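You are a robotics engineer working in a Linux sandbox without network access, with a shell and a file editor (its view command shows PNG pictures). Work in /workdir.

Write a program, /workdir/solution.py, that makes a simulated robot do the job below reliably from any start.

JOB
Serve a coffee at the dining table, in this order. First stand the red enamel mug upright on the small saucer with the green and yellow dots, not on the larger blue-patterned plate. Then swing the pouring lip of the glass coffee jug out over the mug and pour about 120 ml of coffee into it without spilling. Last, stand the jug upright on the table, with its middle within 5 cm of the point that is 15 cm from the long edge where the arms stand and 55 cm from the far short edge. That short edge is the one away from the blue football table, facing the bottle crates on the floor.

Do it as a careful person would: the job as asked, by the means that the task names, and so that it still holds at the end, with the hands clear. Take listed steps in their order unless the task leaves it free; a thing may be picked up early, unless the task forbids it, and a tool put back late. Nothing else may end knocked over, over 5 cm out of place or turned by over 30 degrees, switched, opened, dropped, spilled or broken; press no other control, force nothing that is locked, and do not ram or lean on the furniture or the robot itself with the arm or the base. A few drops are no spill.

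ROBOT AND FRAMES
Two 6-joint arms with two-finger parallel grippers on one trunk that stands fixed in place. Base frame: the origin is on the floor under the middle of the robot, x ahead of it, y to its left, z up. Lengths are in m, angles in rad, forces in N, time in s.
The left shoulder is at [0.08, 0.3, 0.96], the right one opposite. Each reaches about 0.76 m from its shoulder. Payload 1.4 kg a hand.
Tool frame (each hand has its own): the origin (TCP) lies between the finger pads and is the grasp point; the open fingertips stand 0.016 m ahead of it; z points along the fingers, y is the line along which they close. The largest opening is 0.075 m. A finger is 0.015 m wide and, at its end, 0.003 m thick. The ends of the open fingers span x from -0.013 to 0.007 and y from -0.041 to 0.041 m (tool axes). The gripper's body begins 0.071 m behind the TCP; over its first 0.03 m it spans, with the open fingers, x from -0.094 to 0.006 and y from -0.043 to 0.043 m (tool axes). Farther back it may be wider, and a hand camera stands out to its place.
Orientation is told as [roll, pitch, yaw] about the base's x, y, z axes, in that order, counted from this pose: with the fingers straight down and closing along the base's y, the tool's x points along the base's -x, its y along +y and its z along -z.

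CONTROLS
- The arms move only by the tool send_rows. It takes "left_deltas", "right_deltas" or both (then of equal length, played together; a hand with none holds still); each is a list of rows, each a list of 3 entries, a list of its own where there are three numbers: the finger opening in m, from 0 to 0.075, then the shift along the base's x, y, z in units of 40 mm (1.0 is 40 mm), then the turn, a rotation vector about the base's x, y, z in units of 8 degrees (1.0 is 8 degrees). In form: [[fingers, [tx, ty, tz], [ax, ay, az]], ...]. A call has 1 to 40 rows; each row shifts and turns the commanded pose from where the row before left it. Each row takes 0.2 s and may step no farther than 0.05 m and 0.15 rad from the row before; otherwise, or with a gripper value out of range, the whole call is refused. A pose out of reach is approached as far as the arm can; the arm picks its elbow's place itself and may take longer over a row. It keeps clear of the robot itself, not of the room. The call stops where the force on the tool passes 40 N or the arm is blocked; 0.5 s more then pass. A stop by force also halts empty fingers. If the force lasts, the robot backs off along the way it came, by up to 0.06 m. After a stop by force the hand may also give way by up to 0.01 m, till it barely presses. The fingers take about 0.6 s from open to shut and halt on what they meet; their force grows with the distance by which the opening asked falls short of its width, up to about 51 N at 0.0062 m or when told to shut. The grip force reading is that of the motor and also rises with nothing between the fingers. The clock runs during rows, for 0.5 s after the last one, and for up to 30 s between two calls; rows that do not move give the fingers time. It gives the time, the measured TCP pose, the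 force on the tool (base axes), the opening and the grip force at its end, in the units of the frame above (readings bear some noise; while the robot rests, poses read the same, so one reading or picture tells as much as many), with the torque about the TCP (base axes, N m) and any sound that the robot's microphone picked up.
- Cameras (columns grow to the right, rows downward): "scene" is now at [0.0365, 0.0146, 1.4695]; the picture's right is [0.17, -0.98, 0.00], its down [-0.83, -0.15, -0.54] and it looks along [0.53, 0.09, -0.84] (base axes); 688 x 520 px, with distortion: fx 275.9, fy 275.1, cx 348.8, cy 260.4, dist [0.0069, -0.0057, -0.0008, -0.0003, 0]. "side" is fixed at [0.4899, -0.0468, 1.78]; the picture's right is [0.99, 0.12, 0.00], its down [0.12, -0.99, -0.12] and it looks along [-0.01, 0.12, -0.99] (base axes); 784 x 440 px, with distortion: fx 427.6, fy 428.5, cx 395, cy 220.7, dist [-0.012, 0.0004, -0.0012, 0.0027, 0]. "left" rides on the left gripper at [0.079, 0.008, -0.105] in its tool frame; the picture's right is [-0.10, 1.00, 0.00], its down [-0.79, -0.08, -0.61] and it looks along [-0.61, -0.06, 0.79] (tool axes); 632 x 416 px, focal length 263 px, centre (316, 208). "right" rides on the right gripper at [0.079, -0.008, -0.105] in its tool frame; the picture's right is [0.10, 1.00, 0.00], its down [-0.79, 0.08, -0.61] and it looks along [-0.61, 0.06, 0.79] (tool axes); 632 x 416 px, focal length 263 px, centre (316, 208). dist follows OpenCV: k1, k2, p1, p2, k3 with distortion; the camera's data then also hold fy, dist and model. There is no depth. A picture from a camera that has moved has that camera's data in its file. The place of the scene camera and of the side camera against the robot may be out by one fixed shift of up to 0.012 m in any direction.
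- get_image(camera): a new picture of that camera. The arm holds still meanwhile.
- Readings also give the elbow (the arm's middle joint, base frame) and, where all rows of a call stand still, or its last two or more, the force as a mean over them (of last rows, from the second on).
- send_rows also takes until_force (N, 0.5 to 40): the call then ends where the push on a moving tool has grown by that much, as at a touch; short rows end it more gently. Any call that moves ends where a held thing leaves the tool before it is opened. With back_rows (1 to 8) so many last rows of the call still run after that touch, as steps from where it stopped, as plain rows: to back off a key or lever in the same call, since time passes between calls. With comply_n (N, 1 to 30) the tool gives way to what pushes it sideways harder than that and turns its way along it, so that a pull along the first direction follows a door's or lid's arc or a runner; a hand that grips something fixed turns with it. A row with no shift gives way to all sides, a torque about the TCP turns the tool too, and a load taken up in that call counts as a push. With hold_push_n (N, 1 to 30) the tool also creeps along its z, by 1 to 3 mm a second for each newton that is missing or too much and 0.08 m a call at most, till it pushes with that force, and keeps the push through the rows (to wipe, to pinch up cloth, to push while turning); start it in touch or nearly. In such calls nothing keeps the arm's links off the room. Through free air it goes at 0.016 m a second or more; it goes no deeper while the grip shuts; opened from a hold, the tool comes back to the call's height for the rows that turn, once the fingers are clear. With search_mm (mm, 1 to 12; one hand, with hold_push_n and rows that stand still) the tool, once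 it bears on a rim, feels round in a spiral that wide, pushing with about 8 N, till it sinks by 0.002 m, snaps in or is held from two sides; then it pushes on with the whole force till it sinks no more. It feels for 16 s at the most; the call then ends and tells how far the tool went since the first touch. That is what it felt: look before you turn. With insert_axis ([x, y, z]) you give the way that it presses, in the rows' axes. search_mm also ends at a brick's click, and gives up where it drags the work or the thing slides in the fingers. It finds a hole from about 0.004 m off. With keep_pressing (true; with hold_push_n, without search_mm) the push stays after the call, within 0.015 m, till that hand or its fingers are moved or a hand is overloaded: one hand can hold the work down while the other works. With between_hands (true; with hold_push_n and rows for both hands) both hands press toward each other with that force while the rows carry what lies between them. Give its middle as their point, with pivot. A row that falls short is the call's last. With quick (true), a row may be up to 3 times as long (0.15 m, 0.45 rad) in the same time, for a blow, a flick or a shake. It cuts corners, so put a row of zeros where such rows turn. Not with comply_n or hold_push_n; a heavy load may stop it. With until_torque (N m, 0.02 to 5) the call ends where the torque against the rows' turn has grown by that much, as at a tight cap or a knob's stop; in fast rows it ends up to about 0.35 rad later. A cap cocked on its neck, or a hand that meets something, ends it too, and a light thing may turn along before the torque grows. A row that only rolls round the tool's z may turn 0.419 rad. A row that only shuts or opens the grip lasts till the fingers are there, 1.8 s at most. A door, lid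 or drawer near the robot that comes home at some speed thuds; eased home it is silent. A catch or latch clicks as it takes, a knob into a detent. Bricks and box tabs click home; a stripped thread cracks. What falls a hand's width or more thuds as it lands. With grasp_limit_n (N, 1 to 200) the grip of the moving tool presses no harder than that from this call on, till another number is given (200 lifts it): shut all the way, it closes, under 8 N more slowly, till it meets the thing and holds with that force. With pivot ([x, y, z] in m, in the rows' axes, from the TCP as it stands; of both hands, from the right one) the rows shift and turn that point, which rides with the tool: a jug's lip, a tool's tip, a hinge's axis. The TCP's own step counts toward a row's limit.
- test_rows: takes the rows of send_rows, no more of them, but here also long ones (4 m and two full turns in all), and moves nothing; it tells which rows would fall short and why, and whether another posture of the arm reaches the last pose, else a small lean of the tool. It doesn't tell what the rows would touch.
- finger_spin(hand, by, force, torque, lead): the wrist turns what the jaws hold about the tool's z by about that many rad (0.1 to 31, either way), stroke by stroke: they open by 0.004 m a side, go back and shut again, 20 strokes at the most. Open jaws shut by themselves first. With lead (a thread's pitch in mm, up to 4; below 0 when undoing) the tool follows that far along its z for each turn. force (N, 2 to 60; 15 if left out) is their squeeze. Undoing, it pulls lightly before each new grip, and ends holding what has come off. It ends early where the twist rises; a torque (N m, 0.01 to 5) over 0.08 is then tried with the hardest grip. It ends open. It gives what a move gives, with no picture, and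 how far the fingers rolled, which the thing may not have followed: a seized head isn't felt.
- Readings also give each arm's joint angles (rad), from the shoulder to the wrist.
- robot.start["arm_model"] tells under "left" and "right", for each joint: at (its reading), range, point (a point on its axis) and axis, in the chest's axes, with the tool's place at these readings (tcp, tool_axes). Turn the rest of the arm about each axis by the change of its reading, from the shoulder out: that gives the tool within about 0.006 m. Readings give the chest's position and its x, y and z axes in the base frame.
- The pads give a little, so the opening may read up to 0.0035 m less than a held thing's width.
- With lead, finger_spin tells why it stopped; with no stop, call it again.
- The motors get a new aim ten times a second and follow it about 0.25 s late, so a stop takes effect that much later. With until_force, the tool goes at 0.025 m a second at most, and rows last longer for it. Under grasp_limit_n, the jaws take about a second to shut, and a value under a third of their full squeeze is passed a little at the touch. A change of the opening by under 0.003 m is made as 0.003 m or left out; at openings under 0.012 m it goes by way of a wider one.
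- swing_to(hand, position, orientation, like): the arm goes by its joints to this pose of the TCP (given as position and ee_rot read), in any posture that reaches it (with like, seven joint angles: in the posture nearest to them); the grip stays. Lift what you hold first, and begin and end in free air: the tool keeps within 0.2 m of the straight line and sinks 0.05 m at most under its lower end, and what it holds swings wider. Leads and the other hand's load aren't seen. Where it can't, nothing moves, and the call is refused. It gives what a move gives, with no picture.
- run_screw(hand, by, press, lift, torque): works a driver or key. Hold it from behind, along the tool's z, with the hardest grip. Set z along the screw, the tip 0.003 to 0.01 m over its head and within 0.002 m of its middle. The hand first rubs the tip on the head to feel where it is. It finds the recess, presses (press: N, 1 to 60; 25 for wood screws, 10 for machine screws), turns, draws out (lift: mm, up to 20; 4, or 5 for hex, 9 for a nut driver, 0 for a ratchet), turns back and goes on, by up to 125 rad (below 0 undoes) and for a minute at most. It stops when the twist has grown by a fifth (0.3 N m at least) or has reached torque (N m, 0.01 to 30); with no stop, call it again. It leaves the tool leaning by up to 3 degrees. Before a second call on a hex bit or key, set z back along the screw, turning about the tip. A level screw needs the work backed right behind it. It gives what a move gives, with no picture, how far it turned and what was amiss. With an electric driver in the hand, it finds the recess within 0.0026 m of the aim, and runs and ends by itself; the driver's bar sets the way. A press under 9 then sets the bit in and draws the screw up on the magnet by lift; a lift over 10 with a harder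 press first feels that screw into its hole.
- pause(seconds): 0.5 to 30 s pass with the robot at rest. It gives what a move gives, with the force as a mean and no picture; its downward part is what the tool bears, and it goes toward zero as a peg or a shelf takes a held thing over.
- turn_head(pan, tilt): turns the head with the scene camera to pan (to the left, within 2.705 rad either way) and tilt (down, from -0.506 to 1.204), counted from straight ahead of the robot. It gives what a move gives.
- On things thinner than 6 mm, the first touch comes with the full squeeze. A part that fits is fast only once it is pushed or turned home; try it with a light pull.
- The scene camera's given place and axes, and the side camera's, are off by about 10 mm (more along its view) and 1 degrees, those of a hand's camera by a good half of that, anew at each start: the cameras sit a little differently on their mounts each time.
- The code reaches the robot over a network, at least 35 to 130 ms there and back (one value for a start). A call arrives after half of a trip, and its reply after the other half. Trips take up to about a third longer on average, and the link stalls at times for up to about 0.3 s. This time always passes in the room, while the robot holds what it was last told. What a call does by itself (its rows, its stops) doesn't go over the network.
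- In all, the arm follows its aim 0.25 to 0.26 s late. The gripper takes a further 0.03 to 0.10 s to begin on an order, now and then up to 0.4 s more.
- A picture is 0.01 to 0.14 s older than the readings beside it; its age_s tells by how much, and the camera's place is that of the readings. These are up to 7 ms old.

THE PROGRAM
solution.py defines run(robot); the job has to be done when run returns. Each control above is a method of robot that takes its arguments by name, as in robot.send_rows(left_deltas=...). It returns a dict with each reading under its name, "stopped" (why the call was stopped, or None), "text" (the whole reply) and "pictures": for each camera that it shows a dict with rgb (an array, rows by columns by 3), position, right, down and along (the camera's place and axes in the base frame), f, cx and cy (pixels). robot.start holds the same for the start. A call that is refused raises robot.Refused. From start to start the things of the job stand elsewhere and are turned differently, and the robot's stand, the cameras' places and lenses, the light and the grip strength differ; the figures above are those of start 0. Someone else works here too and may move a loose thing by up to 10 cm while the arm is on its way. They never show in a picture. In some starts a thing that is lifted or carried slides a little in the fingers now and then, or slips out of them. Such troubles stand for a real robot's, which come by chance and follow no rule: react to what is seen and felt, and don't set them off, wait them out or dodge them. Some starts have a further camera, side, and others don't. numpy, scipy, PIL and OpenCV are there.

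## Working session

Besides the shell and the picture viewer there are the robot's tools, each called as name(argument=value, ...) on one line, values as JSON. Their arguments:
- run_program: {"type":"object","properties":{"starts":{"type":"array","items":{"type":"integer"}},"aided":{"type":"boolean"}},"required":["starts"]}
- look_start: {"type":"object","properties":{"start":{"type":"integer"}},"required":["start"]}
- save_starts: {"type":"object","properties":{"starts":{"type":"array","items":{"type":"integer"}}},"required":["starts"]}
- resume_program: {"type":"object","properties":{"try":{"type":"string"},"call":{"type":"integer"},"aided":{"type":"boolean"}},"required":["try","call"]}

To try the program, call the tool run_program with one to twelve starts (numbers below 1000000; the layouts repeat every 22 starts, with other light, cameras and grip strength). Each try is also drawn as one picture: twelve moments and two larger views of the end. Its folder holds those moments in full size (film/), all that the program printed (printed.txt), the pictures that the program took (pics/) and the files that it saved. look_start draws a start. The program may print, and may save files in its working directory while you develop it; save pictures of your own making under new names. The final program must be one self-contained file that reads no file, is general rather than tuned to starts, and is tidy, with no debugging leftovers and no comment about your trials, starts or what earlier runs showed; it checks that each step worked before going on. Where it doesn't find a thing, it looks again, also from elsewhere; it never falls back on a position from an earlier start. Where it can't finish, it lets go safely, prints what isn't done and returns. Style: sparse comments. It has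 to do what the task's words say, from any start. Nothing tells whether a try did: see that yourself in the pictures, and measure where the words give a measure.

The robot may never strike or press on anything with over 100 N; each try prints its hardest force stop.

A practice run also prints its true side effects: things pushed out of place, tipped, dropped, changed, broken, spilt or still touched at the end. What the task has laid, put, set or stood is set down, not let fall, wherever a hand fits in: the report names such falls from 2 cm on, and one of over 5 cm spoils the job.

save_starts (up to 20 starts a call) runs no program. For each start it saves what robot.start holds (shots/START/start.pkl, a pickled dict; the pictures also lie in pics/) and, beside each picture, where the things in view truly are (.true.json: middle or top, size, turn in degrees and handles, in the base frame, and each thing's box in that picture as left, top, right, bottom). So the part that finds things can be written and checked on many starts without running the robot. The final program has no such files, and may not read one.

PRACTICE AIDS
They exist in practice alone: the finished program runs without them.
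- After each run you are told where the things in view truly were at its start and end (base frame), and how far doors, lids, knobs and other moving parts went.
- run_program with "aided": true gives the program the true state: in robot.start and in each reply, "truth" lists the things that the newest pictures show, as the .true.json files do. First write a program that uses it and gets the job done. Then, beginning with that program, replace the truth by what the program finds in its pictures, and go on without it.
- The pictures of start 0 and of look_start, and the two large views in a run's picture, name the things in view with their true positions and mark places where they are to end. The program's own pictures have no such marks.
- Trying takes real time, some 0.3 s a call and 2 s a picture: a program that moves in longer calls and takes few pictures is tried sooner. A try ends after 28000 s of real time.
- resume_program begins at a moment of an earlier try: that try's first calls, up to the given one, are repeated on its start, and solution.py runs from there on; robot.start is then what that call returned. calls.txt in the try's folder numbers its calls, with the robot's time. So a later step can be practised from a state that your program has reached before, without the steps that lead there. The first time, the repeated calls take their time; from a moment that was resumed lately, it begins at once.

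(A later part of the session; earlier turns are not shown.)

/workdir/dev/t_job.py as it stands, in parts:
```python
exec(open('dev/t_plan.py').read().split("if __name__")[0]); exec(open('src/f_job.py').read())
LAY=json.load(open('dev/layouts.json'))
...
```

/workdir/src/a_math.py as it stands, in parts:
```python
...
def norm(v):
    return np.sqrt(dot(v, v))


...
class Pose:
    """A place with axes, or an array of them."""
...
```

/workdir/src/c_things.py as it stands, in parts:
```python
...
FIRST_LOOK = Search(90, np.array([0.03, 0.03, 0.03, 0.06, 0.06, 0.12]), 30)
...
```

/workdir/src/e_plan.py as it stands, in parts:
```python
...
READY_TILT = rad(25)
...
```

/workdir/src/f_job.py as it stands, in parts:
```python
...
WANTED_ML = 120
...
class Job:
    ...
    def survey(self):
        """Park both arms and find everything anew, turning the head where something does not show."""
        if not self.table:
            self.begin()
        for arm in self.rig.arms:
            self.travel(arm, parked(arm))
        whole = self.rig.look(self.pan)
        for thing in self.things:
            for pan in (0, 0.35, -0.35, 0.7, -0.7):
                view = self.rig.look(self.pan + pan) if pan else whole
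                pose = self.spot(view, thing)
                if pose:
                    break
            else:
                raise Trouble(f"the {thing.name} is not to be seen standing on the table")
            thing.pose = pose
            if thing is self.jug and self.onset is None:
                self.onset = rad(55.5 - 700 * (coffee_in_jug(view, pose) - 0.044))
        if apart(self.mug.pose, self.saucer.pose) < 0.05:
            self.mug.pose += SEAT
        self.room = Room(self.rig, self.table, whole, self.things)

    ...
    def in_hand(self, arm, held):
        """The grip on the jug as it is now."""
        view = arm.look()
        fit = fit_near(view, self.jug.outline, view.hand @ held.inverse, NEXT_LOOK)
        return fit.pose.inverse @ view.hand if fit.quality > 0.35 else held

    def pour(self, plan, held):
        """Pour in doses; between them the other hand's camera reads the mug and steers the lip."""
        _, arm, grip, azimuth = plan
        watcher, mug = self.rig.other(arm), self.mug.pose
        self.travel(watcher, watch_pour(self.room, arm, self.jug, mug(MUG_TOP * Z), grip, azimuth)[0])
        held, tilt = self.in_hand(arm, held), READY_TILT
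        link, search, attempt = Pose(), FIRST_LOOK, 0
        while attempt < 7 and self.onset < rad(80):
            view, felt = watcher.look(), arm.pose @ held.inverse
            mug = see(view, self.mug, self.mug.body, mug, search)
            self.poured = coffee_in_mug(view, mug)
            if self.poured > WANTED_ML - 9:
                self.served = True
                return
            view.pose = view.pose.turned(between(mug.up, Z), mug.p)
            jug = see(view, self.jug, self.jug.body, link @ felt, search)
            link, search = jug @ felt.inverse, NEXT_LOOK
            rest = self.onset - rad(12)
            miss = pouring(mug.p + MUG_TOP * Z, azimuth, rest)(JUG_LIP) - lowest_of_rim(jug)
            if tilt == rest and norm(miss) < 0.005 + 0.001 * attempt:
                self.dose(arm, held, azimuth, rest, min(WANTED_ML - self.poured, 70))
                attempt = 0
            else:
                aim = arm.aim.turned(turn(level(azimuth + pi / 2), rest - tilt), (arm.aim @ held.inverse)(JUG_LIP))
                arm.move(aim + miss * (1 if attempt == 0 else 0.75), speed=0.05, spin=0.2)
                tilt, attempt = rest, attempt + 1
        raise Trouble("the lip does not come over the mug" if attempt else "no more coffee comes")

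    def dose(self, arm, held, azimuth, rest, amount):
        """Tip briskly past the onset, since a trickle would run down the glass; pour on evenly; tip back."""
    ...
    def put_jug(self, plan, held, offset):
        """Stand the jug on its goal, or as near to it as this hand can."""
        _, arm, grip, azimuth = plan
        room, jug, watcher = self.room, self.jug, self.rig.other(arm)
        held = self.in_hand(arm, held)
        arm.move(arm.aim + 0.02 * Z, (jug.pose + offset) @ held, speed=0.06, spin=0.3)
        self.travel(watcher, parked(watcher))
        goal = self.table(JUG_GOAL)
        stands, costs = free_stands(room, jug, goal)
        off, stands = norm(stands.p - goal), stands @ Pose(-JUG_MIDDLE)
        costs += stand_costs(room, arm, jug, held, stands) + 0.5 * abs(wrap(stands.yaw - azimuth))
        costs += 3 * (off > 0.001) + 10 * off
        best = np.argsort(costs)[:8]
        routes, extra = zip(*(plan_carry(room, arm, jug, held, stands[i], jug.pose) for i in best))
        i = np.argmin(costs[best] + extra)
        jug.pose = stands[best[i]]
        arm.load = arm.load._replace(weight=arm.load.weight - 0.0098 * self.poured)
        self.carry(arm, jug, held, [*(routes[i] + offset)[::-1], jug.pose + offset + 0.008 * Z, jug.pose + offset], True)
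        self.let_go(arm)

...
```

run_program(starts=[1,0,4], aided=true)

```text
start 1: the program ran to its end; ended at 209 s after 126 calls; force stops 0; side effects: none; picture: runs/025_start1/film.png
truly, at the start (base frame, m): enamel mug middle [0.534, 0.272, 0.799], turned 64.0 degrees; painted saucer middle [0.551, 0.085, 0.772], turned -96.0 degrees; coffee jug middle [0.558, -0.121, 0.812], turned -1.0 degrees; dining table top [0.9, -0.05, 0.76], turned 0.0 degrees; four-six domino middle [0.623, -0.425, 0.765], turned 146.0 degrees; blank-one domino middle [0.628, -0.506, 0.765], turned -111.0 degrees; six-six domino middle [0.702, -0.414, 0.765], turned -169.0 degrees; one-three domino middle [0.71, -0.498, 0.765], turned 95.0 degrees; green chilli sauce bottle middle [0.781, 0.28, 0.837], turned -90.0 degrees; one-two domino middle [0.636, -0.586, 0.765], turned 72.0 degrees; blank-two domino middle [0.785, -0.418, 0.765], turned 143.0 degrees; blue-rimmed glass middle [0.725, 0.57, 0.818], turned 10.0 degrees; two-five domino middle [0.713, -0.583, 0.765], turned 116.0 degrees
truly, at the end (base frame, m): enamel mug middle [0.563, 0.082, 0.807], turned 12.0 degrees; painted saucer middle [0.551, 0.085, 0.772], turned -96.0 degrees; coffee jug middle [0.607, -0.217, 0.812], turned -57.0 degrees; dining table top [0.9, -0.05, 0.76], turned 0.0 degrees
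[126] END cpu 19 ml [0, 78, 109] 123

start 0: the program ran to its end; ended at 128 s after 73 calls; force stops 0; side effects: none; picture: runs/025_start0/film.png
truly, at the start (base frame, m): enamel mug middle [0.479, 0.267, 0.799], turned -42.0 degrees; painted saucer middle [0.509, 0.034, 0.772], turned -30.0 degrees; coffee jug middle [0.663, -0.167, 0.812], turned -56.0 degrees; dining table top [0.813, 0.177, 0.76], turned 45.0 degrees; green chilli sauce bottle middle [0.558, 0.388, 0.837], turned -45.0 degrees; citronella candle middle [0.495, 0.495, 0.802], turned 45.0 degrees; blue-rimmed glass middle [0.251, 0.491, 0.818], turned 55.0 degrees; palm basket middle [0.721, 0.226, 0.796], turned 45.0 degrees; tostada middle [0.721, 0.225, 0.783], turned -135.0 degrees; tostada middle [0.72, 0.225, 0.779], turned 45.0 degrees; tostada middle [0.72, 0.226, 0.771], turned -99.0 degrees
truly, at the end (base frame, m): enamel mug middle [0.52, 0.039, 0.807], turned 33.0 degrees; painted saucer middle [0.509, 0.034, 0.772], turned -30.0 degrees; coffee jug middle [0.733, -0.145, 0.812], turned -18.0 degrees; dining table top [0.813, 0.177, 0.76], turned 45.0 degrees; blue-rimmed glass middle [0.251, 0.491, 0.818], turned 55.0 degrees; citronella candle middle [0.495, 0.495, 0.802], turned 45.0 degrees; green chilli sauce bottle middle [0.558, 0.388, 0.837], turned -45.0 degrees; blue-rimmed glass middle [0.499, 0.739, 0.818], turned -136.0 degrees
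[73] END cpu 13 ml [0, 73] 113

start 4: the program ran to its end; ended at 171 s after 95 calls; force stops 0; side effects: none; picture: runs/025_start4/film.png
truly, at the start (base frame, m): enamel mug middle [0.631, 0.414, 0.799], turned -62.0 degrees; painted saucer middle [0.533, 0.186, 0.772], turned -159.0 degrees; coffee jug middle [0.682, -0.104, 0.812], turned 77.0 degrees; dining table top [0.85, 0.0, 0.76], turned 0.0 degrees; four-six domino middle [0.573, -0.375, 0.765], turned 146.0 degrees; blank-one domino middle [0.578, -0.456, 0.765], turned -111.0 degrees; six-six domino middle [0.652, -0.364, 0.765], turned -169.0 degrees; one-two domino middle [0.586, -0.536, 0.765], turned 72.0 degrees; blank-two domino middle [0.735, -0.368, 0.765], turned 143.0 degrees; two-five domino middle [0.663, -0.533, 0.765], turned 116.0 degrees; two-six domino middle [0.575, -0.618, 0.765], turned 58.0 degrees; three-four domino middle [0.736, -0.45, 0.765], turned 100.0 degrees; blue-rimmed glass middle [0.675, 0.62, 0.818], turned 10.0 degrees; three-three domino middle [0.814, -0.367, 0.765], turned 149.0 degrees; two-two domino middle [0.666, -0.627, 0.765], turned -17.0 degrees
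truly, at the end (base frame, m): enamel mug middle [0.546, 0.17, 0.807], turned -17.0 degrees; painted saucer middle [0.533, 0.186, 0.772], turned -159.0 degrees; coffee jug middle [0.567, -0.146, 0.812], turned -157.0 degrees; dining table top [0.85, 0.0, 0.76], turned 0.0 degrees; blank-one domino middle [0.578, -0.456, 0.765], turned -111.0 degrees; four-six domino middle [0.573, -0.375, 0.765], turned 146.0 degrees; one-two domino middle [0.586, -0.536, 0.765], turned 72.0 degrees; two-six domino middle [0.575, -0.618, 0.765], turned 58.0 degrees
[95] END cpu 18 ml [0, 77] 120
```

```bash
cd /workdir && cut -c1-175 runs/025_start1/trace.txt | tail -n +5; ls runs/025_start1
```

```text
[11 10s] shift mug left cost 0.3 dip 50 head -32 -> (0.542 0.082 0.768 y6 t0) True
[13 17s]   see mug q0.71 [ 4  1 -2] y-7 t1.5
[17 21s]   see mug q0.68 [0 1 0] y0 t1.5
[21 25s]   see mug q0.53 [ 0  1 -1] y2 t1.7
[25 29s]   see mug q0.48 [1 0 0] y1 t2.1
[27 31s]   see mug q0.43 [-3  2  3] y-1 t1.0
[27 31s] took mug left w 0.0055 off [ 2 -5 -2] [1. 1. 0.]
[28 37s] carried left w 0.0055 err [2 3 6] [ 0. -1.  1.] gap 6 F [-6.1, 0.5, -1.5]
[30 42s]   see mug q0.68 [7 2 4] y0 t7.2
[30 42s]   see saucer q0.59 [16  0 13] y0 t5.8 [-4 10 42]
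[34 46s]   see mug q0.68 [ 0  0 -1] y0 t4.3
[34 46s]   see saucer q0.67 [0 0 0] y0 t5.9 [ 2 -1  4]
[41 63s] survey mug(0.544 0.075 0.768 y12 t0) saucer(0.541 0.083 0.760 y12 t0) jug(0.549 -0.098 0.760 y93 t0) goal [ 0.611 -0.221] onset 54.5
[41 63s] plan right cost 1.3 az 60 dip 0
[41 63s] shift jug right cost 1.7 dip 48 head 28 -> (0.579 -0.097 0.760 y130 t0) True
[43 70s]   see jug q0.66 [16  8 10] y0 t4.0
[46 74s]   see jug q0.70 [ 0 -1  0] y-1 t4.5
[49 76s]   see jug q0.74 [-2  1  0] y0 t4.6
[53 80s]   see jug q0.66 [-1  1  0] y0 t4.6
[55 82s]   see jug q0.59 [-2  0  0] y0 t4.5
[55 82s] took jug right w 0.0067 off [-1 -5  1] [-0.  1. -0.]
[56 88s] carried right w 0.0065 err [-3  0  2] [-0.  0. -0.] gap 4 F [-2.8, -0.1, 0.5]
[60 96s] survey mug(0.544 0.075 0.768 y12 t0) saucer(0.541 0.083 0.760 y12 t0) jug(0.566 -0.093 0.760 y126 t0) goal [ 0.611 -0.221] onset 54.5
[60 96s] plan right cost 1.3 az 60 dip 0
[62 104s]   see jug q0.51 [16 10  4] y-4 t4.9
[65 108s]   see jug q0.52 [-2  0  1] y0 t6.0
[69 112s]   see jug q0.51 [-1 -1  1] y0 t6.5
[73 116s]   see jug q0.49 [1 2 1] y0 t6.1
[75 118s]   see jug q0.34 [-1 -1  4] y1 t5.7
[75 118s] took jug right w 0.0164 off [ 7 -3  1] [3. 2. 0.]
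[76 125s] carried right w 0.0155 err [ 0 -2 13] [ 1. -1.  0.] gap 38 F [-2.1, -5.0, -4.6]
[78 129s] in hand q0.39 w 0.0155 [ 3 -3  0] [-0.  0.  1.]
[79 129s]   see mug q0.78 [ 1 -3  2] y0 t1.6
[79 129s]   ml 0.0
[79 129s]   lip q0.63 [ 17   5 130] tilt 28.2 guess 24.9 true [ 22  -1 126] tilt 29
[81 133s]   see mug q0.78 [0 0 0] y0 t1.8
[81 133s]   ml 0.0
[81 133s]   lip q0.58 [ -4 -13  68] tilt 47.4 guess 45.9 true [ -1 -16  65] tilt 47
[83 134s]   see mug q0.77 [0 0 0] y0 t1.7
[83 134s]   ml 0.0
[83 134s]   lip q0.59 [-4 -8 73] tilt 47.1 guess 47.5 true [ -1 -11  71] tilt 46
[83 134s] dose 70 had 0.0 onset 54.5 rest 42.5 felt 42.5 seen 47.1 true 46 w 0.0155 gap 35
[85 139s]   see mug q0.75 [0 0 0] y0 t1.7
[85 139s]   ml 78.7
[85 139s]   lip q0.60 [-4 -9 63] tilt 46.9 guess 47.5 true [-1 -7 65] tilt 47
[87 141s]   see mug q0.75 [ 0  0 -1] y0 t1.6
[87 141s]   ml 78.1
[87 141s]   lip q0.61 [ -5 -11  67] tilt 52.2 guess 51.9 true [-2 -9 68] tilt 52
[87 141s] dose 42.0 had 78.1 onset 60.4 rest 48.4 felt 47.9 seen 52.2 true 52 w 0.0155 gap 38
[89 144s]   see mug q0.73 [0 0 0] y0 t1.6
[89 144s]   ml 109.0
[89 144s]   lip q0.60 [-4 -8 68] tilt 53.5 guess 52.7 true [-1 -7 70] tilt 52
[91 146s]   see mug q0.74 [0 0 0] y0 t1.6
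[91 146s]   ml 110.0
[91 146s]   lip q0.60 [-5 -4 73] tilt 54.4 guess 55.9 true [-2 -7 71] tilt 54
[93 147s]   see mug q0.73 [0 0 0] y0 t1.6
[93 147s]   ml 107.8
[93 147s]   lip q0.66 [-4 -3 67] tilt 53.8 guess 53.9 true [-1 -6 64] tilt 54
[95 148s]   see mug q0.72 [0 0 0] y0 t1.6
[95 148s]   ml 108.6
[95 148s]   lip q0.65 [-5 -6 59] tilt 54.1 guess 53.9 true [-2 -8 56] tilt 54
[95 148s] dose 11.0 had 108.6 onset 63.8 rest 51.8 felt 50.3 seen 54.1 true 54 w 0.0155 gap 25
[97 151s]   see mug q0.72 [0 0 0] y0 t1.6
[97 151s]   ml 122.6
[98 151s] in hand q0.33 w 0.0155 [0 0 0] [0. 0. 0.]
[101 166s] carried right w 0.0155 err [1 3 6] [ 0. -1.  0.] gap 7 F [-1.3, 0.7, 1.0]
[105 176s] survey mug(0.545 0.075 0.768 y-165 t0) saucer(0.541 0.082 0.760 y-165 t0) jug(0.640 -0.205 0.760 y36 t0) goal [ 0.611 -0.221] onset 64.8
[105 176s] shift jug right cost 0.2 dip 48 head 1 -> (0.622 -0.213 0.760 y36 t0) True
[107 182s]   see jug q0.59 [11  4 10] y2 t3.8
[111 187s]   see jug q0.64 [-2  0  1] y-1 t3.6
[115 191s]   see jug q0.69 [ 1 -1 -1] y0 t4.0
[119 194s]   see jug q0.65 [-1  1 -1] y0 t4.4
[121 196s]   see jug q0.56 [-1  2  0] y0 t4.4
[121 196s] took jug right w 0.0065 off [ 1 -5  1] [-0.  0. -0.]
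[122 200s] carried right w 0.0063 err [-1  3  4] [0. 0. 0.] gap 5 F [-7.5, -0.9, 0.3]
[126 208s] survey mug(0.545 0.075 0.768 y-165 t0) saucer(0.541 0.082 0.760 y-165 t0) jug(0.622 -0.205 0.760 y33 t0) goal [ 0.611 -0.221] onset 64.8
[126 208s] >>> END cpu 19 ml [0, 78, 109] 123
calls.txt
film
film.png
log.pkl
pics
printed.txt
solution.py
trace.txt
```

View /workdir/runs/025_start1/film.png

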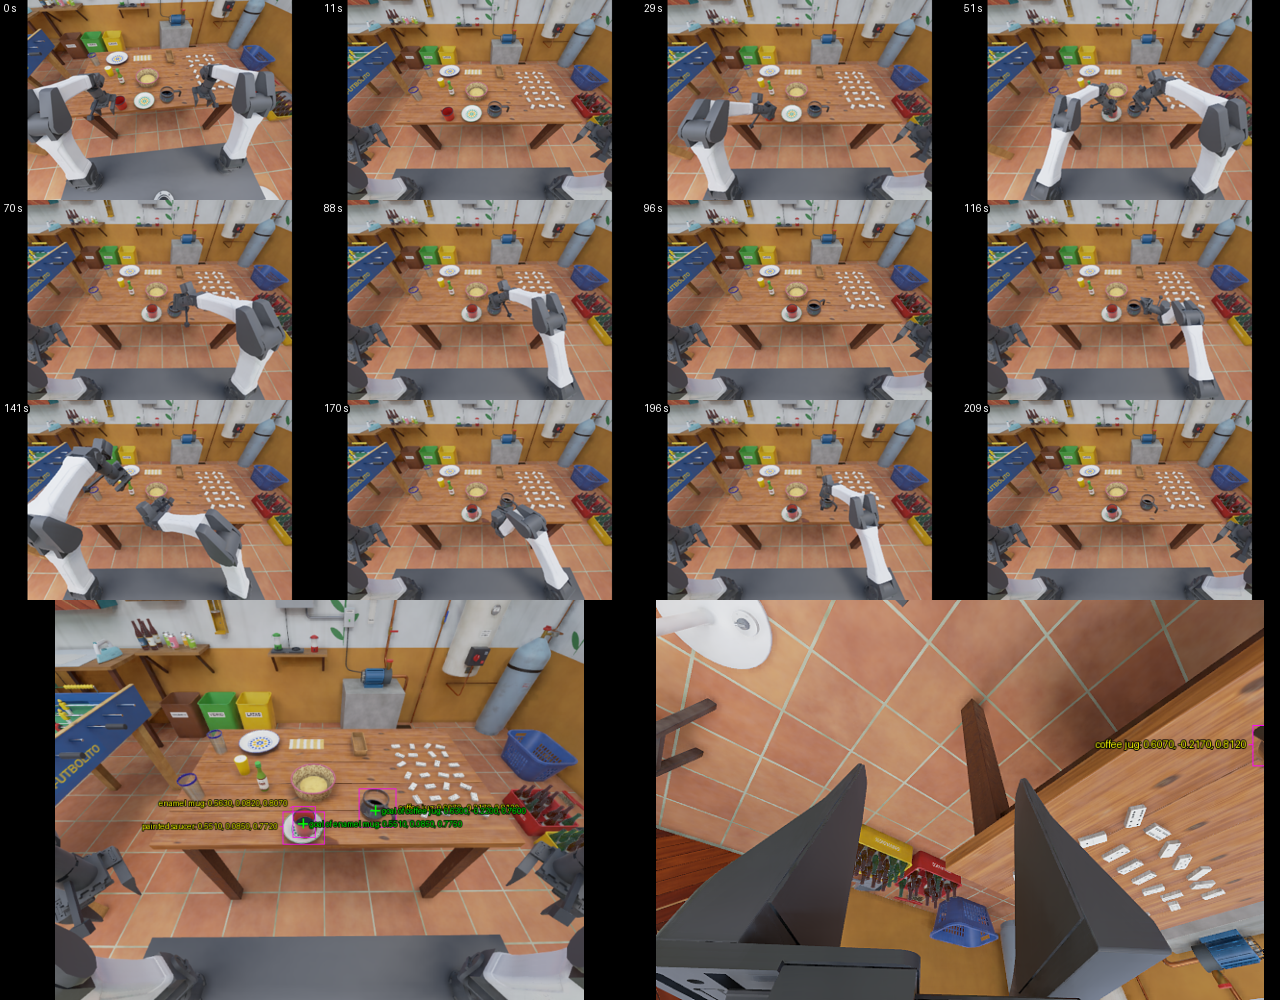

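```bash
cd /workdir && grep -h "dose\|survey" runs/025_start[04]/trace.txt | cut -c1-170; python3 - <<'E'
def sub(p,*pairs):
    s=open(p).read()
    for a,b in pairs:
        assert s.count(a)==1,(p,a,s.count(a)); s=s.replace(a,b)
    open(p,'w').write(s)
sub('src/f_job.py',
("""        held, tilt = self.in_hand(arm, held), READY_TILT
        link, search, attempt = Pose(), FIRST_LOOK, 0
""","""        held = self.in_hand(arm, held)
        link, search, attempt, dosed = Pose(), FIRST_LOOK, 0, False
"""),
("""            rest = self.onset - rad(12)
""","""            # Friction blurs the tilt once the jug has tipped back, so later doses count on from the first.
            if not dosed:
                tilt = jug.tilt
            rest = max(tilt, self.onset - rad(12))
"""),
("""            if tilt == rest and norm(miss) < 0.005 + 0.001 * attempt:
                self.dose(arm, held, azimuth, rest, min(WANTED_ML - self.poured, 70))
                attempt = 0
""","""            if rest - tilt < rad(3) and norm(miss) < 0.005 + 0.001 * attempt:
                self.dose(arm, held, azimuth, tilt, min(WANTED_ML - self.poured, 70))
                attempt, dosed = 0, True
"""),
("rad(55.5 - 700","rad(57.5 - 700"))
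E
./mk dev/hook.py
```

```text
[11 10s] survey mug(0.476 0.274 0.760 y-42 t0) saucer(0.517 0.029 0.760 y0 t0) jug(0.695 -0.157 0.760 y33 t0) goal [ 0.753 -0.14 ] onset 50.9
[39 61s] survey mug(0.521 0.027 0.768 y30 t0) saucer(0.517 0.030 0.760 y0 t0) jug(0.695 -0.157 0.760 y33 t0) goal [ 0.753 -0.14 ] onset 50.9
[59 93s] dose 70 had 0.0 onset 50.9 rest 38.9 felt 37.6 seen 41.7 true 40 w 0.0159 gap 51
[63 100s] dose 47.0 had 72.7 onset 56.7 rest 44.7 felt 42.1 seen 52.0 true 44 w 0.0159 gap 42
[73 128s] survey mug(0.521 0.027 0.768 y33 t0) saucer(0.517 0.030 0.760 y33 t0) jug(0.750 -0.124 0.760 y70 t0) goal [ 0.753 -0.14 ] onset 60.6
[11 10s] survey mug(0.626 0.444 0.760 y-60 t0) saucer(0.531 0.198 0.760 y0 t0) jug(0.658 -0.084 0.760 y168 t0) goal [ 0.582 -0.154] onset 52.4
[39 59s] survey mug(0.540 0.191 0.768 y-15 t0) saucer(0.535 0.201 0.760 y0 t0) jug(0.658 -0.084 0.760 y168 t0) goal [ 0.582 -0.154] onset 52.4
[58 93s] survey mug(0.539 0.191 0.768 y-15 t0) saucer(0.536 0.202 0.760 y-15 t0) jug(0.598 -0.124 0.760 y-120 t0) goal [ 0.582 -0.154] onset 52.4
[79 131s] dose 70 had 0.0 onset 52.4 rest 40.4 felt 35.2 seen 44.5 true 42 w 0.0156 gap 42
[85 139s] dose 43.0 had 77.0 onset 58.2 rest 46.2 felt 40.9 seen 51.6 true 47 w 0.0156 gap 40
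[95 171s] survey mug(0.540 0.191 0.768 y-15 t0) saucer(0.535 0.201 0.760 y-15 t0) jug(0.580 -0.158 0.760 y-66 t0) goal [ 0.582 -0.154] onset 61.8
```

run_program(starts=[2,3,5,6,7,8,9,10,11,12], aided=true)

```text
start 2: the program ran to its end; ended at 164 s after 93 calls; force stops 0; side effects: none; picture: runs/026_start2/film.png
truly, at the start (base frame, m): enamel mug middle [0.516, 0.253, 0.799], turned -177.0 degrees; painted saucer middle [0.576, -0.089, 0.772], turned -133.0 degrees; coffee jug middle [0.666, -0.274, 0.812], turned -89.0 degrees; dining table top [0.85, -0.15, 0.76], turned 0.0 degrees; four-six domino middle [0.573, -0.525, 0.765], turned 146.0 degrees; blue-rimmed glass middle [0.675, 0.47, 0.818], turned 10.0 degrees; six-six domino middle [0.652, -0.514, 0.765], turned -169.0 degrees; blank-one domino middle [0.578, -0.606, 0.765], turned -111.0 degrees; one-three domino middle [0.66, -0.598, 0.765], turned 95.0 degrees; blank-two domino middle [0.735, -0.518, 0.765], turned 143.0 degrees; one-two domino middle [0.586, -0.686, 0.765], turned 72.0 degrees
truly, at the end (base frame, m): enamel mug middle [0.553, -0.091, 0.807], turned -179.0 degrees; painted saucer middle [0.576, -0.089, 0.772], turned -133.0 degrees; coffee jug middle [0.567, -0.315, 0.812], turned -83.0 degrees; dining table top [0.85, -0.15, 0.76], turned 0.0 degrees; four-six domino middle [0.573, -0.525, 0.765], turned 146.0 degrees; blank-one domino middle [0.578, -0.606, 0.765], turned -111.0 degrees
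[93] END cpu 18 ml [0, 93] 123

start 3: the program ran to its end; ended at 171 s after 91 calls; force stops 0; side effects: none; picture: runs/026_start3/film.png
truly, at the start (base frame, m): enamel mug middle [0.653, 0.267, 0.799], turned 140.0 degrees; painted saucer middle [0.543, -0.04, 0.772], turned 166.0 degrees; coffee jug middle [0.5, -0.261, 0.812], turned -151.0 degrees; dining table top [0.85, -0.15, 0.76], turned 0.0 degrees; four-six domino middle [0.573, -0.525, 0.765], turned 146.0 degrees; blue-rimmed glass middle [0.675, 0.47, 0.818], turned 10.0 degrees; six-six domino middle [0.652, -0.514, 0.765], turned -169.0 degrees; blank-one domino middle [0.578, -0.606, 0.765], turned -111.0 degrees; one-three domino middle [0.66, -0.598, 0.765], turned 95.0 degrees; blank-two domino middle [0.735, -0.518, 0.765], turned 143.0 degrees; one-two domino middle [0.586, -0.686, 0.765], turned 72.0 degrees
truly, at the end (base frame, m): enamel mug middle [0.52, -0.043, 0.807], turned 176.0 degrees; painted saucer middle [0.543, -0.04, 0.772], turned 167.0 degrees; coffee jug middle [0.578, -0.326, 0.812], turned -11.0 degrees; dining table top [0.85, -0.15, 0.76], turned 0.0 degrees; four-six domino middle [0.573, -0.525, 0.765], turned 146.0 degrees; blank-one domino middle [0.578, -0.606, 0.765], turned -111.0 degrees
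[91] END cpu 17 ml [0, 92] 117

start 5: the program ran to its end; ended at 170 s after 91 calls; force stops 0; side effects: none; picture: runs/026_start5/film.png
truly, at the start (base frame, m): enamel mug middle [0.539, 0.303, 0.799], turned -49.0 degrees; painted saucer middle [0.556, 0.112, 0.772], turned -117.0 degrees; coffee jug middle [0.627, -0.161, 0.812], turned 55.0 degrees; dining table top [0.9, -0.05, 0.76], turned 0.0 degrees; blank-one domino middle [0.628, -0.506, 0.765], turned -111.0 degrees; six-six domino middle [0.702, -0.414, 0.765], turned -169.0 degrees; one-three domino middle [0.71, -0.498, 0.765], turned 95.0 degrees; one-two domino middle [0.636, -0.586, 0.765], turned 72.0 degrees; blank-two domino middle [0.785, -0.418, 0.765], turned 143.0 degrees; blue-rimmed glass middle [0.725, 0.57, 0.818], turned 10.0 degrees; two-five domino middle [0.713, -0.583, 0.765], turned 116.0 degrees; two-six domino middle [0.625, -0.668, 0.765], turned 58.0 degrees
truly, at the end (base frame, m): enamel mug middle [0.569, 0.106, 0.807], turned -2.0 degrees; painted saucer middle [0.556, 0.112, 0.772], turned -117.0 degrees; coffee jug middle [0.616, -0.195, 0.812], turned -176.0 degrees; dining table top [0.9, -0.05, 0.76], turned 0.0 degrees
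[91] END cpu 16 ml [0] 122

start 6: the program ran to its end; ended at 231 s after 128 calls; force stops 0; side effects: none; picture: runs/026_start6/film.png
truly, at the start (base frame, m): enamel mug middle [0.62, 0.31, 0.799], turned 22.0 degrees; painted saucer middle [0.525, 0.087, 0.772], turned 150.0 degrees; coffee jug middle [0.556, -0.18, 0.812], turned 146.0 degrees; dining table top [0.85, -0.1, 0.76], turned 0.0 degrees; four-six domino middle [0.573, -0.475, 0.765], turned 146.0 degrees; six-six domino middle [0.652, -0.464, 0.765], turned -169.0 degrees; blank-one domino middle [0.578, -0.556, 0.765], turned -111.0 degrees; blue-rimmed glass middle [0.675, 0.52, 0.818], turned 10.0 degrees; one-three domino middle [0.66, -0.548, 0.765], turned 95.0 degrees; blank-two domino middle [0.735, -0.468, 0.765], turned 143.0 degrees; one-two domino middle [0.586, -0.636, 0.765], turned 72.0 degrees; three-four domino middle [0.736, -0.55, 0.765], turned 100.0 degrees; two-five domino middle [0.663, -0.633, 0.765], turned 116.0 degrees
truly, at the end (base frame, m): enamel mug middle [0.535, 0.079, 0.807], turned 10.0 degrees; painted saucer middle [0.525, 0.087, 0.772], turned 150.0 degrees; coffee jug middle [0.558, -0.269, 0.812], turned -77.0 degrees; dining table top [0.85, -0.1, 0.76], turned 0.0 degrees; four-six domino middle [0.573, -0.475, 0.765], turned 146.0 degrees; blank-one domino middle [0.578, -0.556, 0.765], turned -111.0 degrees
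[70] the jug is not where it was expected
[128] END cpu 21 ml [0, 79] 111

start 7: the program ran to its end; ended at 160 s after 94 calls; force stops 0; side effects: none; picture: runs/026_start7/film.png
truly, at the start (base frame, m): enamel mug middle [0.528, 0.284, 0.799], turned -92.0 degrees; painted saucer middle [0.553, 0.043, 0.772], turned -14.0 degrees; coffee jug middle [0.616, -0.261, 0.812], turned -128.0 degrees; four-six domino middle [0.623, -0.525, 0.765], turned 146.0 degrees; blue-rimmed glass middle [0.725, 0.47, 0.818], turned 10.0 degrees; six-six domino middle [0.702, -0.514, 0.765], turned -169.0 degrees; blank-one domino middle [0.628, -0.606, 0.765], turned -111.0 degrees; green chilli sauce bottle middle [0.781, 0.18, 0.837], turned -90.0 degrees; one-three domino middle [0.71, -0.598, 0.765], turned 95.0 degrees
truly, at the end (base frame, m): enamel mug middle [0.531, 0.033, 0.807], turned -167.0 degrees; painted saucer middle [0.553, 0.043, 0.772], turned -14.0 degrees; coffee jug middle [0.607, -0.325, 0.812], turned -71.0 degrees
[94] END cpu 15 ml [0, 83] 113

start 8: the program ran to its end; ended at 201 s after 117 calls; force stops 0; side effects: none; picture: runs/026_start8/film.png
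truly, at the start (base frame, m): enamel mug middle [0.587, 0.212, 0.799], turned -11.0 degrees; painted saucer middle [0.563, -0.061, 0.772], turned -148.0 degrees; coffee jug middle [0.612, -0.357, 0.812], turned -116.0 degrees; dining table top [0.9, -0.15, 0.76], turned 0.0 degrees; four-six domino middle [0.623, -0.525, 0.765], turned 146.0 degrees; blue-rimmed glass middle [0.725, 0.47, 0.818], turned 10.0 degrees; blank-one domino middle [0.628, -0.606, 0.765], turned -111.0 degrees
truly, at the end (base frame, m): enamel mug middle [0.571, -0.072, 0.807], turned -15.0 degrees; painted saucer middle [0.563, -0.061, 0.772], turned -148.0 degrees; coffee jug middle [0.633, -0.324, 0.812], turned 29.0 degrees; dining table top [0.9, -0.15, 0.76], turned 0.0 degrees
[117] END cpu 18 ml [0, 80] 115

start 9: the program ran to its end; ended at 203 s after 118 calls; force stops 0; side effects: none; picture: runs/026_start9/film.png
truly, at the start (base frame, m): enamel mug middle [0.576, 0.41, 0.799], turned 51.0 degrees; painted saucer middle [0.564, 0.112, 0.772], turned 138.0 degrees; coffee jug middle [0.668, -0.151, 0.812], turned 46.0 degrees; dining table top [0.9, 0.05, 0.76], turned 0.0 degrees; four-six domino middle [0.623, -0.325, 0.765], turned 146.0 degrees; blank-one domino middle [0.628, -0.406, 0.765], turned -111.0 degrees; one-two domino middle [0.636, -0.486, 0.765], turned 72.0 degrees; six-six domino middle [0.702, -0.314, 0.765], turned -169.0 degrees; one-three domino middle [0.71, -0.398, 0.765], turned 95.0 degrees; two-six domino middle [0.625, -0.568, 0.765], turned 58.0 degrees; two-five domino middle [0.713, -0.483, 0.765], turned 116.0 degrees; blank-two domino middle [0.785, -0.318, 0.765], turned 143.0 degrees; three-four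 domino middle [0.786, -0.4, 0.765], turned 100.0 degrees; two-two domino middle [0.716, -0.577, 0.765], turned -17.0 degrees; blank-three domino middle [0.785, -0.477, 0.765], turned 155.0 degrees
truly, at the end (base frame, m): enamel mug middle [0.578, 0.109, 0.807], turned 13.0 degrees; painted saucer middle [0.564, 0.112, 0.772], turned 138.0 degrees; coffee jug middle [0.634, -0.107, 0.812], turned -157.0 degrees; dining table top [0.9, 0.05, 0.76], turned 0.0 degrees
[118] END cpu 20 ml [0] 124

start 10: the program ran to its end; ended at 280 s after 161 calls; force stops 0; side effects: none; picture: runs/026_start10/film.png
truly, at the start (base frame, m): enamel mug middle [0.643, 0.286, 0.799], turned -29.0 degrees; painted saucer middle [0.544, 0.082, 0.772], turned 98.0 degrees; coffee jug middle [0.593, -0.212, 0.812], turned 74.0 degrees; four-six domino middle [0.623, -0.525, 0.765], turned 146.0 degrees; blue-rimmed glass middle [0.725, 0.47, 0.818], turned 10.0 degrees; six-six domino middle [0.702, -0.514, 0.765], turned -169.0 degrees; blank-one domino middle [0.628, -0.606, 0.765], turned -111.0 degrees; one-three domino middle [0.71, -0.598, 0.765], turned 95.0 degrees
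truly, at the end (base frame, m): enamel mug middle [0.554, 0.066, 0.807], turned -16.0 degrees; painted saucer middle [0.544, 0.082, 0.772], turned 98.0 degrees; coffee jug middle [0.61, -0.306, 0.812], turned -75.0 degrees; dining table top [0.9, -0.15, 0.76], turned 0.0 degrees
[67] the jug has shifted
[76] the jug is not where it was expected
[161] END cpu 28 ml [0, 57, 104] 116

start 11: the program ran to its end; ended at 171 s after 91 calls; force stops 0; side effects: none; picture: runs/026_start11/film.png
truly, at the start (base frame, m): enamel mug middle [0.478, 0.275, 0.799], turned -18.0 degrees; painted saucer middle [0.426, 0.092, 0.772], turned -125.0 degrees; coffee jug middle [0.622, -0.169, 0.812], turned 140.0 degrees; dining table top [0.742, 0.177, 0.76], turned 45.0 degrees; green chilli sauce bottle middle [0.558, 0.361, 0.837], turned -45.0 degrees; citronella candle middle [0.424, 0.495, 0.802], turned 45.0 degrees; blue-rimmed glass middle [0.18, 0.491, 0.818], turned 55.0 degrees; palm basket middle [0.721, 0.199, 0.796], turned 45.0 degrees; tostada middle [0.721, 0.198, 0.783], turned -135.0 degrees; tostada middle [0.72, 0.198, 0.779], turned 45.0 degrees; tostada middle [0.72, 0.199, 0.771], turned -99.0 degrees; four-six domino middle [0.812, -0.284, 0.765], turned -169.0 degrees; painted plate middle [0.622, 0.651, 0.772], turned 120.0 degrees
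truly, at the end (base frame, m): enamel mug middle [0.439, 0.089, 0.807], turned 15.0 degrees; painted saucer middle [0.426, 0.092, 0.772], turned -125.0 degrees; coffee jug middle [0.66, -0.139, 0.812], turned -10.0 degrees; dining table top [0.742, 0.177, 0.76], turned 45.0 degrees; blue-rimmed glass middle [0.18, 0.491, 0.818], turned 55.0 degrees; citronella candle middle [0.424, 0.495, 0.802], turned 45.0 degrees; blue-rimmed glass middle [0.428, 0.739, 0.818], turned -136.0 degrees; green chilli sauce bottle middle [0.558, 0.361, 0.837], turned -45.0 degrees
[13] the mug has been moved
[91] END cpu 17 ml [0] 122

start 12: the program ran to its end; ended at 281 s after 189 calls; force stops 0; side effects: spilled 186 ml or g; something was spilt; picture: runs/026_start12/film.png
truly, at the start (base frame, m): enamel mug middle [0.588, 0.334, 0.799], turned -110.0 degrees; painted saucer middle [0.555, 0.06, 0.772], turned -23.0 degrees; coffee jug middle [0.689, -0.202, 0.812], turned -91.0 degrees; dining table top [0.85, -0.15, 0.76], turned 0.0 degrees; four-six domino middle [0.573, -0.525, 0.765], turned 146.0 degrees; six-six domino middle [0.652, -0.514, 0.765], turned -169.0 degrees; blue-rimmed glass middle [0.675, 0.47, 0.818], turned 10.0 degrees; blank-one domino middle [0.578, -0.606, 0.765], turned -111.0 degrees; one-three domino middle [0.66, -0.598, 0.765], turned 95.0 degrees; one-two domino middle [0.586, -0.686, 0.765], turned 72.0 degrees
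truly, at the end (base frame, m): enamel mug middle [0.533, 0.05, 0.807], turned -153.0 degrees; painted saucer middle [0.555, 0.06, 0.772], turned -23.0 degrees; coffee jug middle [0.584, -0.286, 0.812], turned -99.0 degrees; dining table top [0.85, -0.15, 0.76], turned 0.0 degrees; four-six domino middle [0.573, -0.525, 0.765], turned 146.0 degrees; blank-one domino middle [0.578, -0.606, 0.765], turned -111.0 degrees
[13] the mug is not where it was expected
[129] the jug is not where it was expected
[139] the mug is not to be seen standing on the table
[149] the mug is not to be seen standing on the table
[159] the mug is not to be seen standing on the table
[169] the mug is not to be seen standing on the table
[179] the mug is not to be seen standing on the table
[189] the mug is not to be seen standing on the table
[189] Not done: the coffee is not poured
[189] Not done: the jug is not in its place
[189] END cpu 33 ml [] 11
```

```bash
cd /workdir; cut -c1-165 runs/026_start12/trace.txt | grep -v "  see \(mug\|jug\) q0.[5-9]" | tail -n +5 | head -70; grep -h "dose" runs/026_*/trace.txt | cut -c1-170
```

```text
[11 10s] shift mug left cost 0.4 dip 58 head 6 -> (0.545 0.069 0.768 y-171 t0) True
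[13 16s]   see FAIL mug q0.10
[13 16s] >>> the mug is not where it was expected
[16 21s] survey mug(0.623 0.270 0.760 y-111 t0) saucer(0.544 0.069 0.760 y0 t0) jug(0.712 -0.194 0.760 y-3 t0) goal [ 0.58  -0.304] onset 57.6
[16 21s] shift mug left cost 0.5 dip 50 head -23 -> (0.544 0.069 0.768 y-156 t0) True
[32 40s] took mug left w 0.0072 off [ 2  4 -2] [-1.  0.  0.]
[33 46s] carried left w 0.0067 err [2 2 7] [-0. -1.  1.] gap 6 F [-5.7, 1.4, -1.9]
[35 51s]   see saucer q0.69 [  0 -15  -1] y0 t0.8 [-1 14 40]
[40 56s]   see saucer q0.78 [0 0 0] y0 t0.8 [-1  2  3]
[47 70s] survey mug(0.550 0.067 0.768 y-153 t0) saucer(0.542 0.069 0.760 y0 t0) jug(0.712 -0.194 0.760 y-3 t0) goal [ 0.58  -0.304] onset 57.6
[47 70s] plan right cost 1.4 az 60 dip 0
[47 70s] shift jug right cost 2.7 dip 41 head -4 -> (0.682 -0.194 0.760 y30 t0) True
[60 88s]   see jug q0.36 [-1  1  1] y2 t1.0
[60 88s] took jug right w 0.007 off [3 4 1] [ 0.  1. -1.]
[61 94s] carried right w 0.007 err [-4  1  1] [0. 1. 0.] gap 4 F [-3.5, -0.6, 0.4]
[65 102s] survey mug(0.550 0.067 0.768 y-156 t0) saucer(0.542 0.068 0.760 y0 t0) jug(0.672 -0.195 0.760 y39 t0) goal [ 0.58  -0.304] onset 57.6
[65 102s] plan right cost 1.5 az 60 dip 0
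[65 102s] shift jug right cost 0.9 dip 41 head 30 -> (0.672 -0.155 0.760 y30 t0) True
[79 121s]   see jug q0.45 [-6 -2  0] y-1 t2.3
[79 121s] took jug right w 0.0074 off [ 3 -4  2] [-1. -1.  2.]
[80 126s] carried right w 0.0067 err [-1  0  6] [-0. -0. -0.] gap 6 F [-2.6, -0.6, 2.5]
[84 134s] survey mug(0.549 0.067 0.768 y-153 t0) saucer(0.542 0.069 0.760 y0 t0) jug(0.673 -0.149 0.760 y21 t0) goal [ 0.58  -0.304] onset 57.6
[84 134s] plan right cost 1.4 az 60 dip 0
[84 134s] shift jug right cost 0.7 dip 41 head 12 -> (0.673 -0.149 0.760 y30 t0) True
[100 155s]   see jug q0.45 [-7 -2  0] y0 t1.9
[100 155s] took jug right w 0.0079 off [ 6 -6  0] [-1.  0. -1.]
[101 160s] carried right w 0.0077 err [-4  2  3] [-0.  1.  0.] gap 5 F [3.0, 2.2, 1.2]
[105 168s] survey mug(0.550 0.067 0.768 y-153 t0) saucer(0.542 0.069 0.760 y0 t0) jug(0.660 -0.144 0.760 y24 t0) goal [ 0.58  -0.304] onset 57.6
[105 168s] plan right cost 1.4 az 60 dip 0
[119 187s]   see jug q0.49 [-1  1  2] y0 t2.2
[119 187s] took jug right w 0.0163 off [3 1 1] [-0. -0. -0.]
[120 193s] carried right w 0.0204 err [ 3 -4 19] [ 6. -4. -2.] gap 36 F [0.2, -0.3, -6.0]
[122 197s] in hand q0.20 w 0.0204 [0 0 0] [0. 0. 0.]
[123 197s]   ml 10.5
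[123 197s]   see FAIL jug q0.15
[124 197s] in hand q0.19 w 0.0204 [0 0 0] [0. 0. 0.]
[127 212s] carried right w 0.0199 err [12  7 73] [  2. -12.   1.] gap 74 F [-3.1, 0.6, 13.8]
[129 215s] >>> the jug is not where it was expected
[139 230s] >>> the mug is not to be seen standing on the table
[149 240s] >>> the mug is not to be seen standing on the table
[159 250s] >>> the mug is not to be seen standing on the table
[169 260s] >>> the mug is not to be seen standing on the table
[179 271s] >>> the mug is not to be seen standing on the table
[189 281s] >>> the mug is not to be seen standing on the table
[189 281s] >>> Not done: the coffee is not poured
[189 281s] >>> Not done: the jug is not in its place
[189 281s] >>> END cpu 33 ml [] 11
[116 202s] dose 70 had 0.0 onset 57.9 rest 47.4 felt 47.1 seen 47.4 true 46 w 0.0159 gap 37
[122 208s] dose 63.0 had 56.8 onset 63.8 rest 51.8 felt 52.1 seen 51.4 true 51 w 0.0156 gap 44
[130 217s] dose 16.0 had 104.3 onset 69.0 rest 57.0 felt 55.8 seen 53.9 true 53 w 0.0156 gap 27
[81 142s] dose 70 had 0.0 onset 62.3 rest 51.6 felt 50.4 seen 51.6 true 51 w 0.0155 gap 40
[77 128s] dose 70 had 0.0 onset 57.5 rest 46.5 felt 40.0 seen 46.5 true 49 w 0.0165 gap 41
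[83 136s] dose 27.0 had 92.9 onset 63.4 rest 51.4 felt 44.3 seen 52.3 true 53 w 0.0162 gap 34
[77 132s] dose 70 had 0.0 onset 57.8 rest 44.0 felt 45.0 seen 44.0 true 47 w 0.0155 gap 41
[81 140s] dose 28.0 had 91.6 onset 63.6 rest 51.6 felt 51.8 seen 51.7 true 54 w 0.0155 gap 33
[81 136s] dose 70 had 0.0 onset 56.3 rest 43.3 felt 47.1 seen 43.3 true 46 w 0.0159 gap 36
[94 162s] dose 70 had 0.0 onset 55.5 rest 43.9 felt 40.7 seen 43.9 true 43 w 0.0157 gap 39
[98 169s] dose 41.0 had 79.4 onset 61.3 rest 49.3 felt 45.9 seen 49.6 true 48 w 0.0157 gap 41
[80 125s] dose 70 had 0.0 onset 56.0 rest 44.5 felt 45.2 seen 44.5 true 45 w 0.0156 gap 42
[84 132s] dose 37.0 had 82.5 onset 61.8 rest 49.8 felt 50.6 seen 50.6 true 50 w 0.0156 gap 43
[83 131s] dose 70 had 0.0 onset 58.3 rest 44.6 felt 47.8 seen 44.6 true 45 w 0.0159 gap 31
[87 138s] dose 40.0 had 79.7 onset 64.1 rest 52.1 felt 55.6 seen 51.7 true 53 w 0.0159 gap 36
[108 170s] dose 70 had 0.0 onset 55.1 rest 43.1 felt 47.5 seen 43.1 true 46 w 0.0157 gap 39
```

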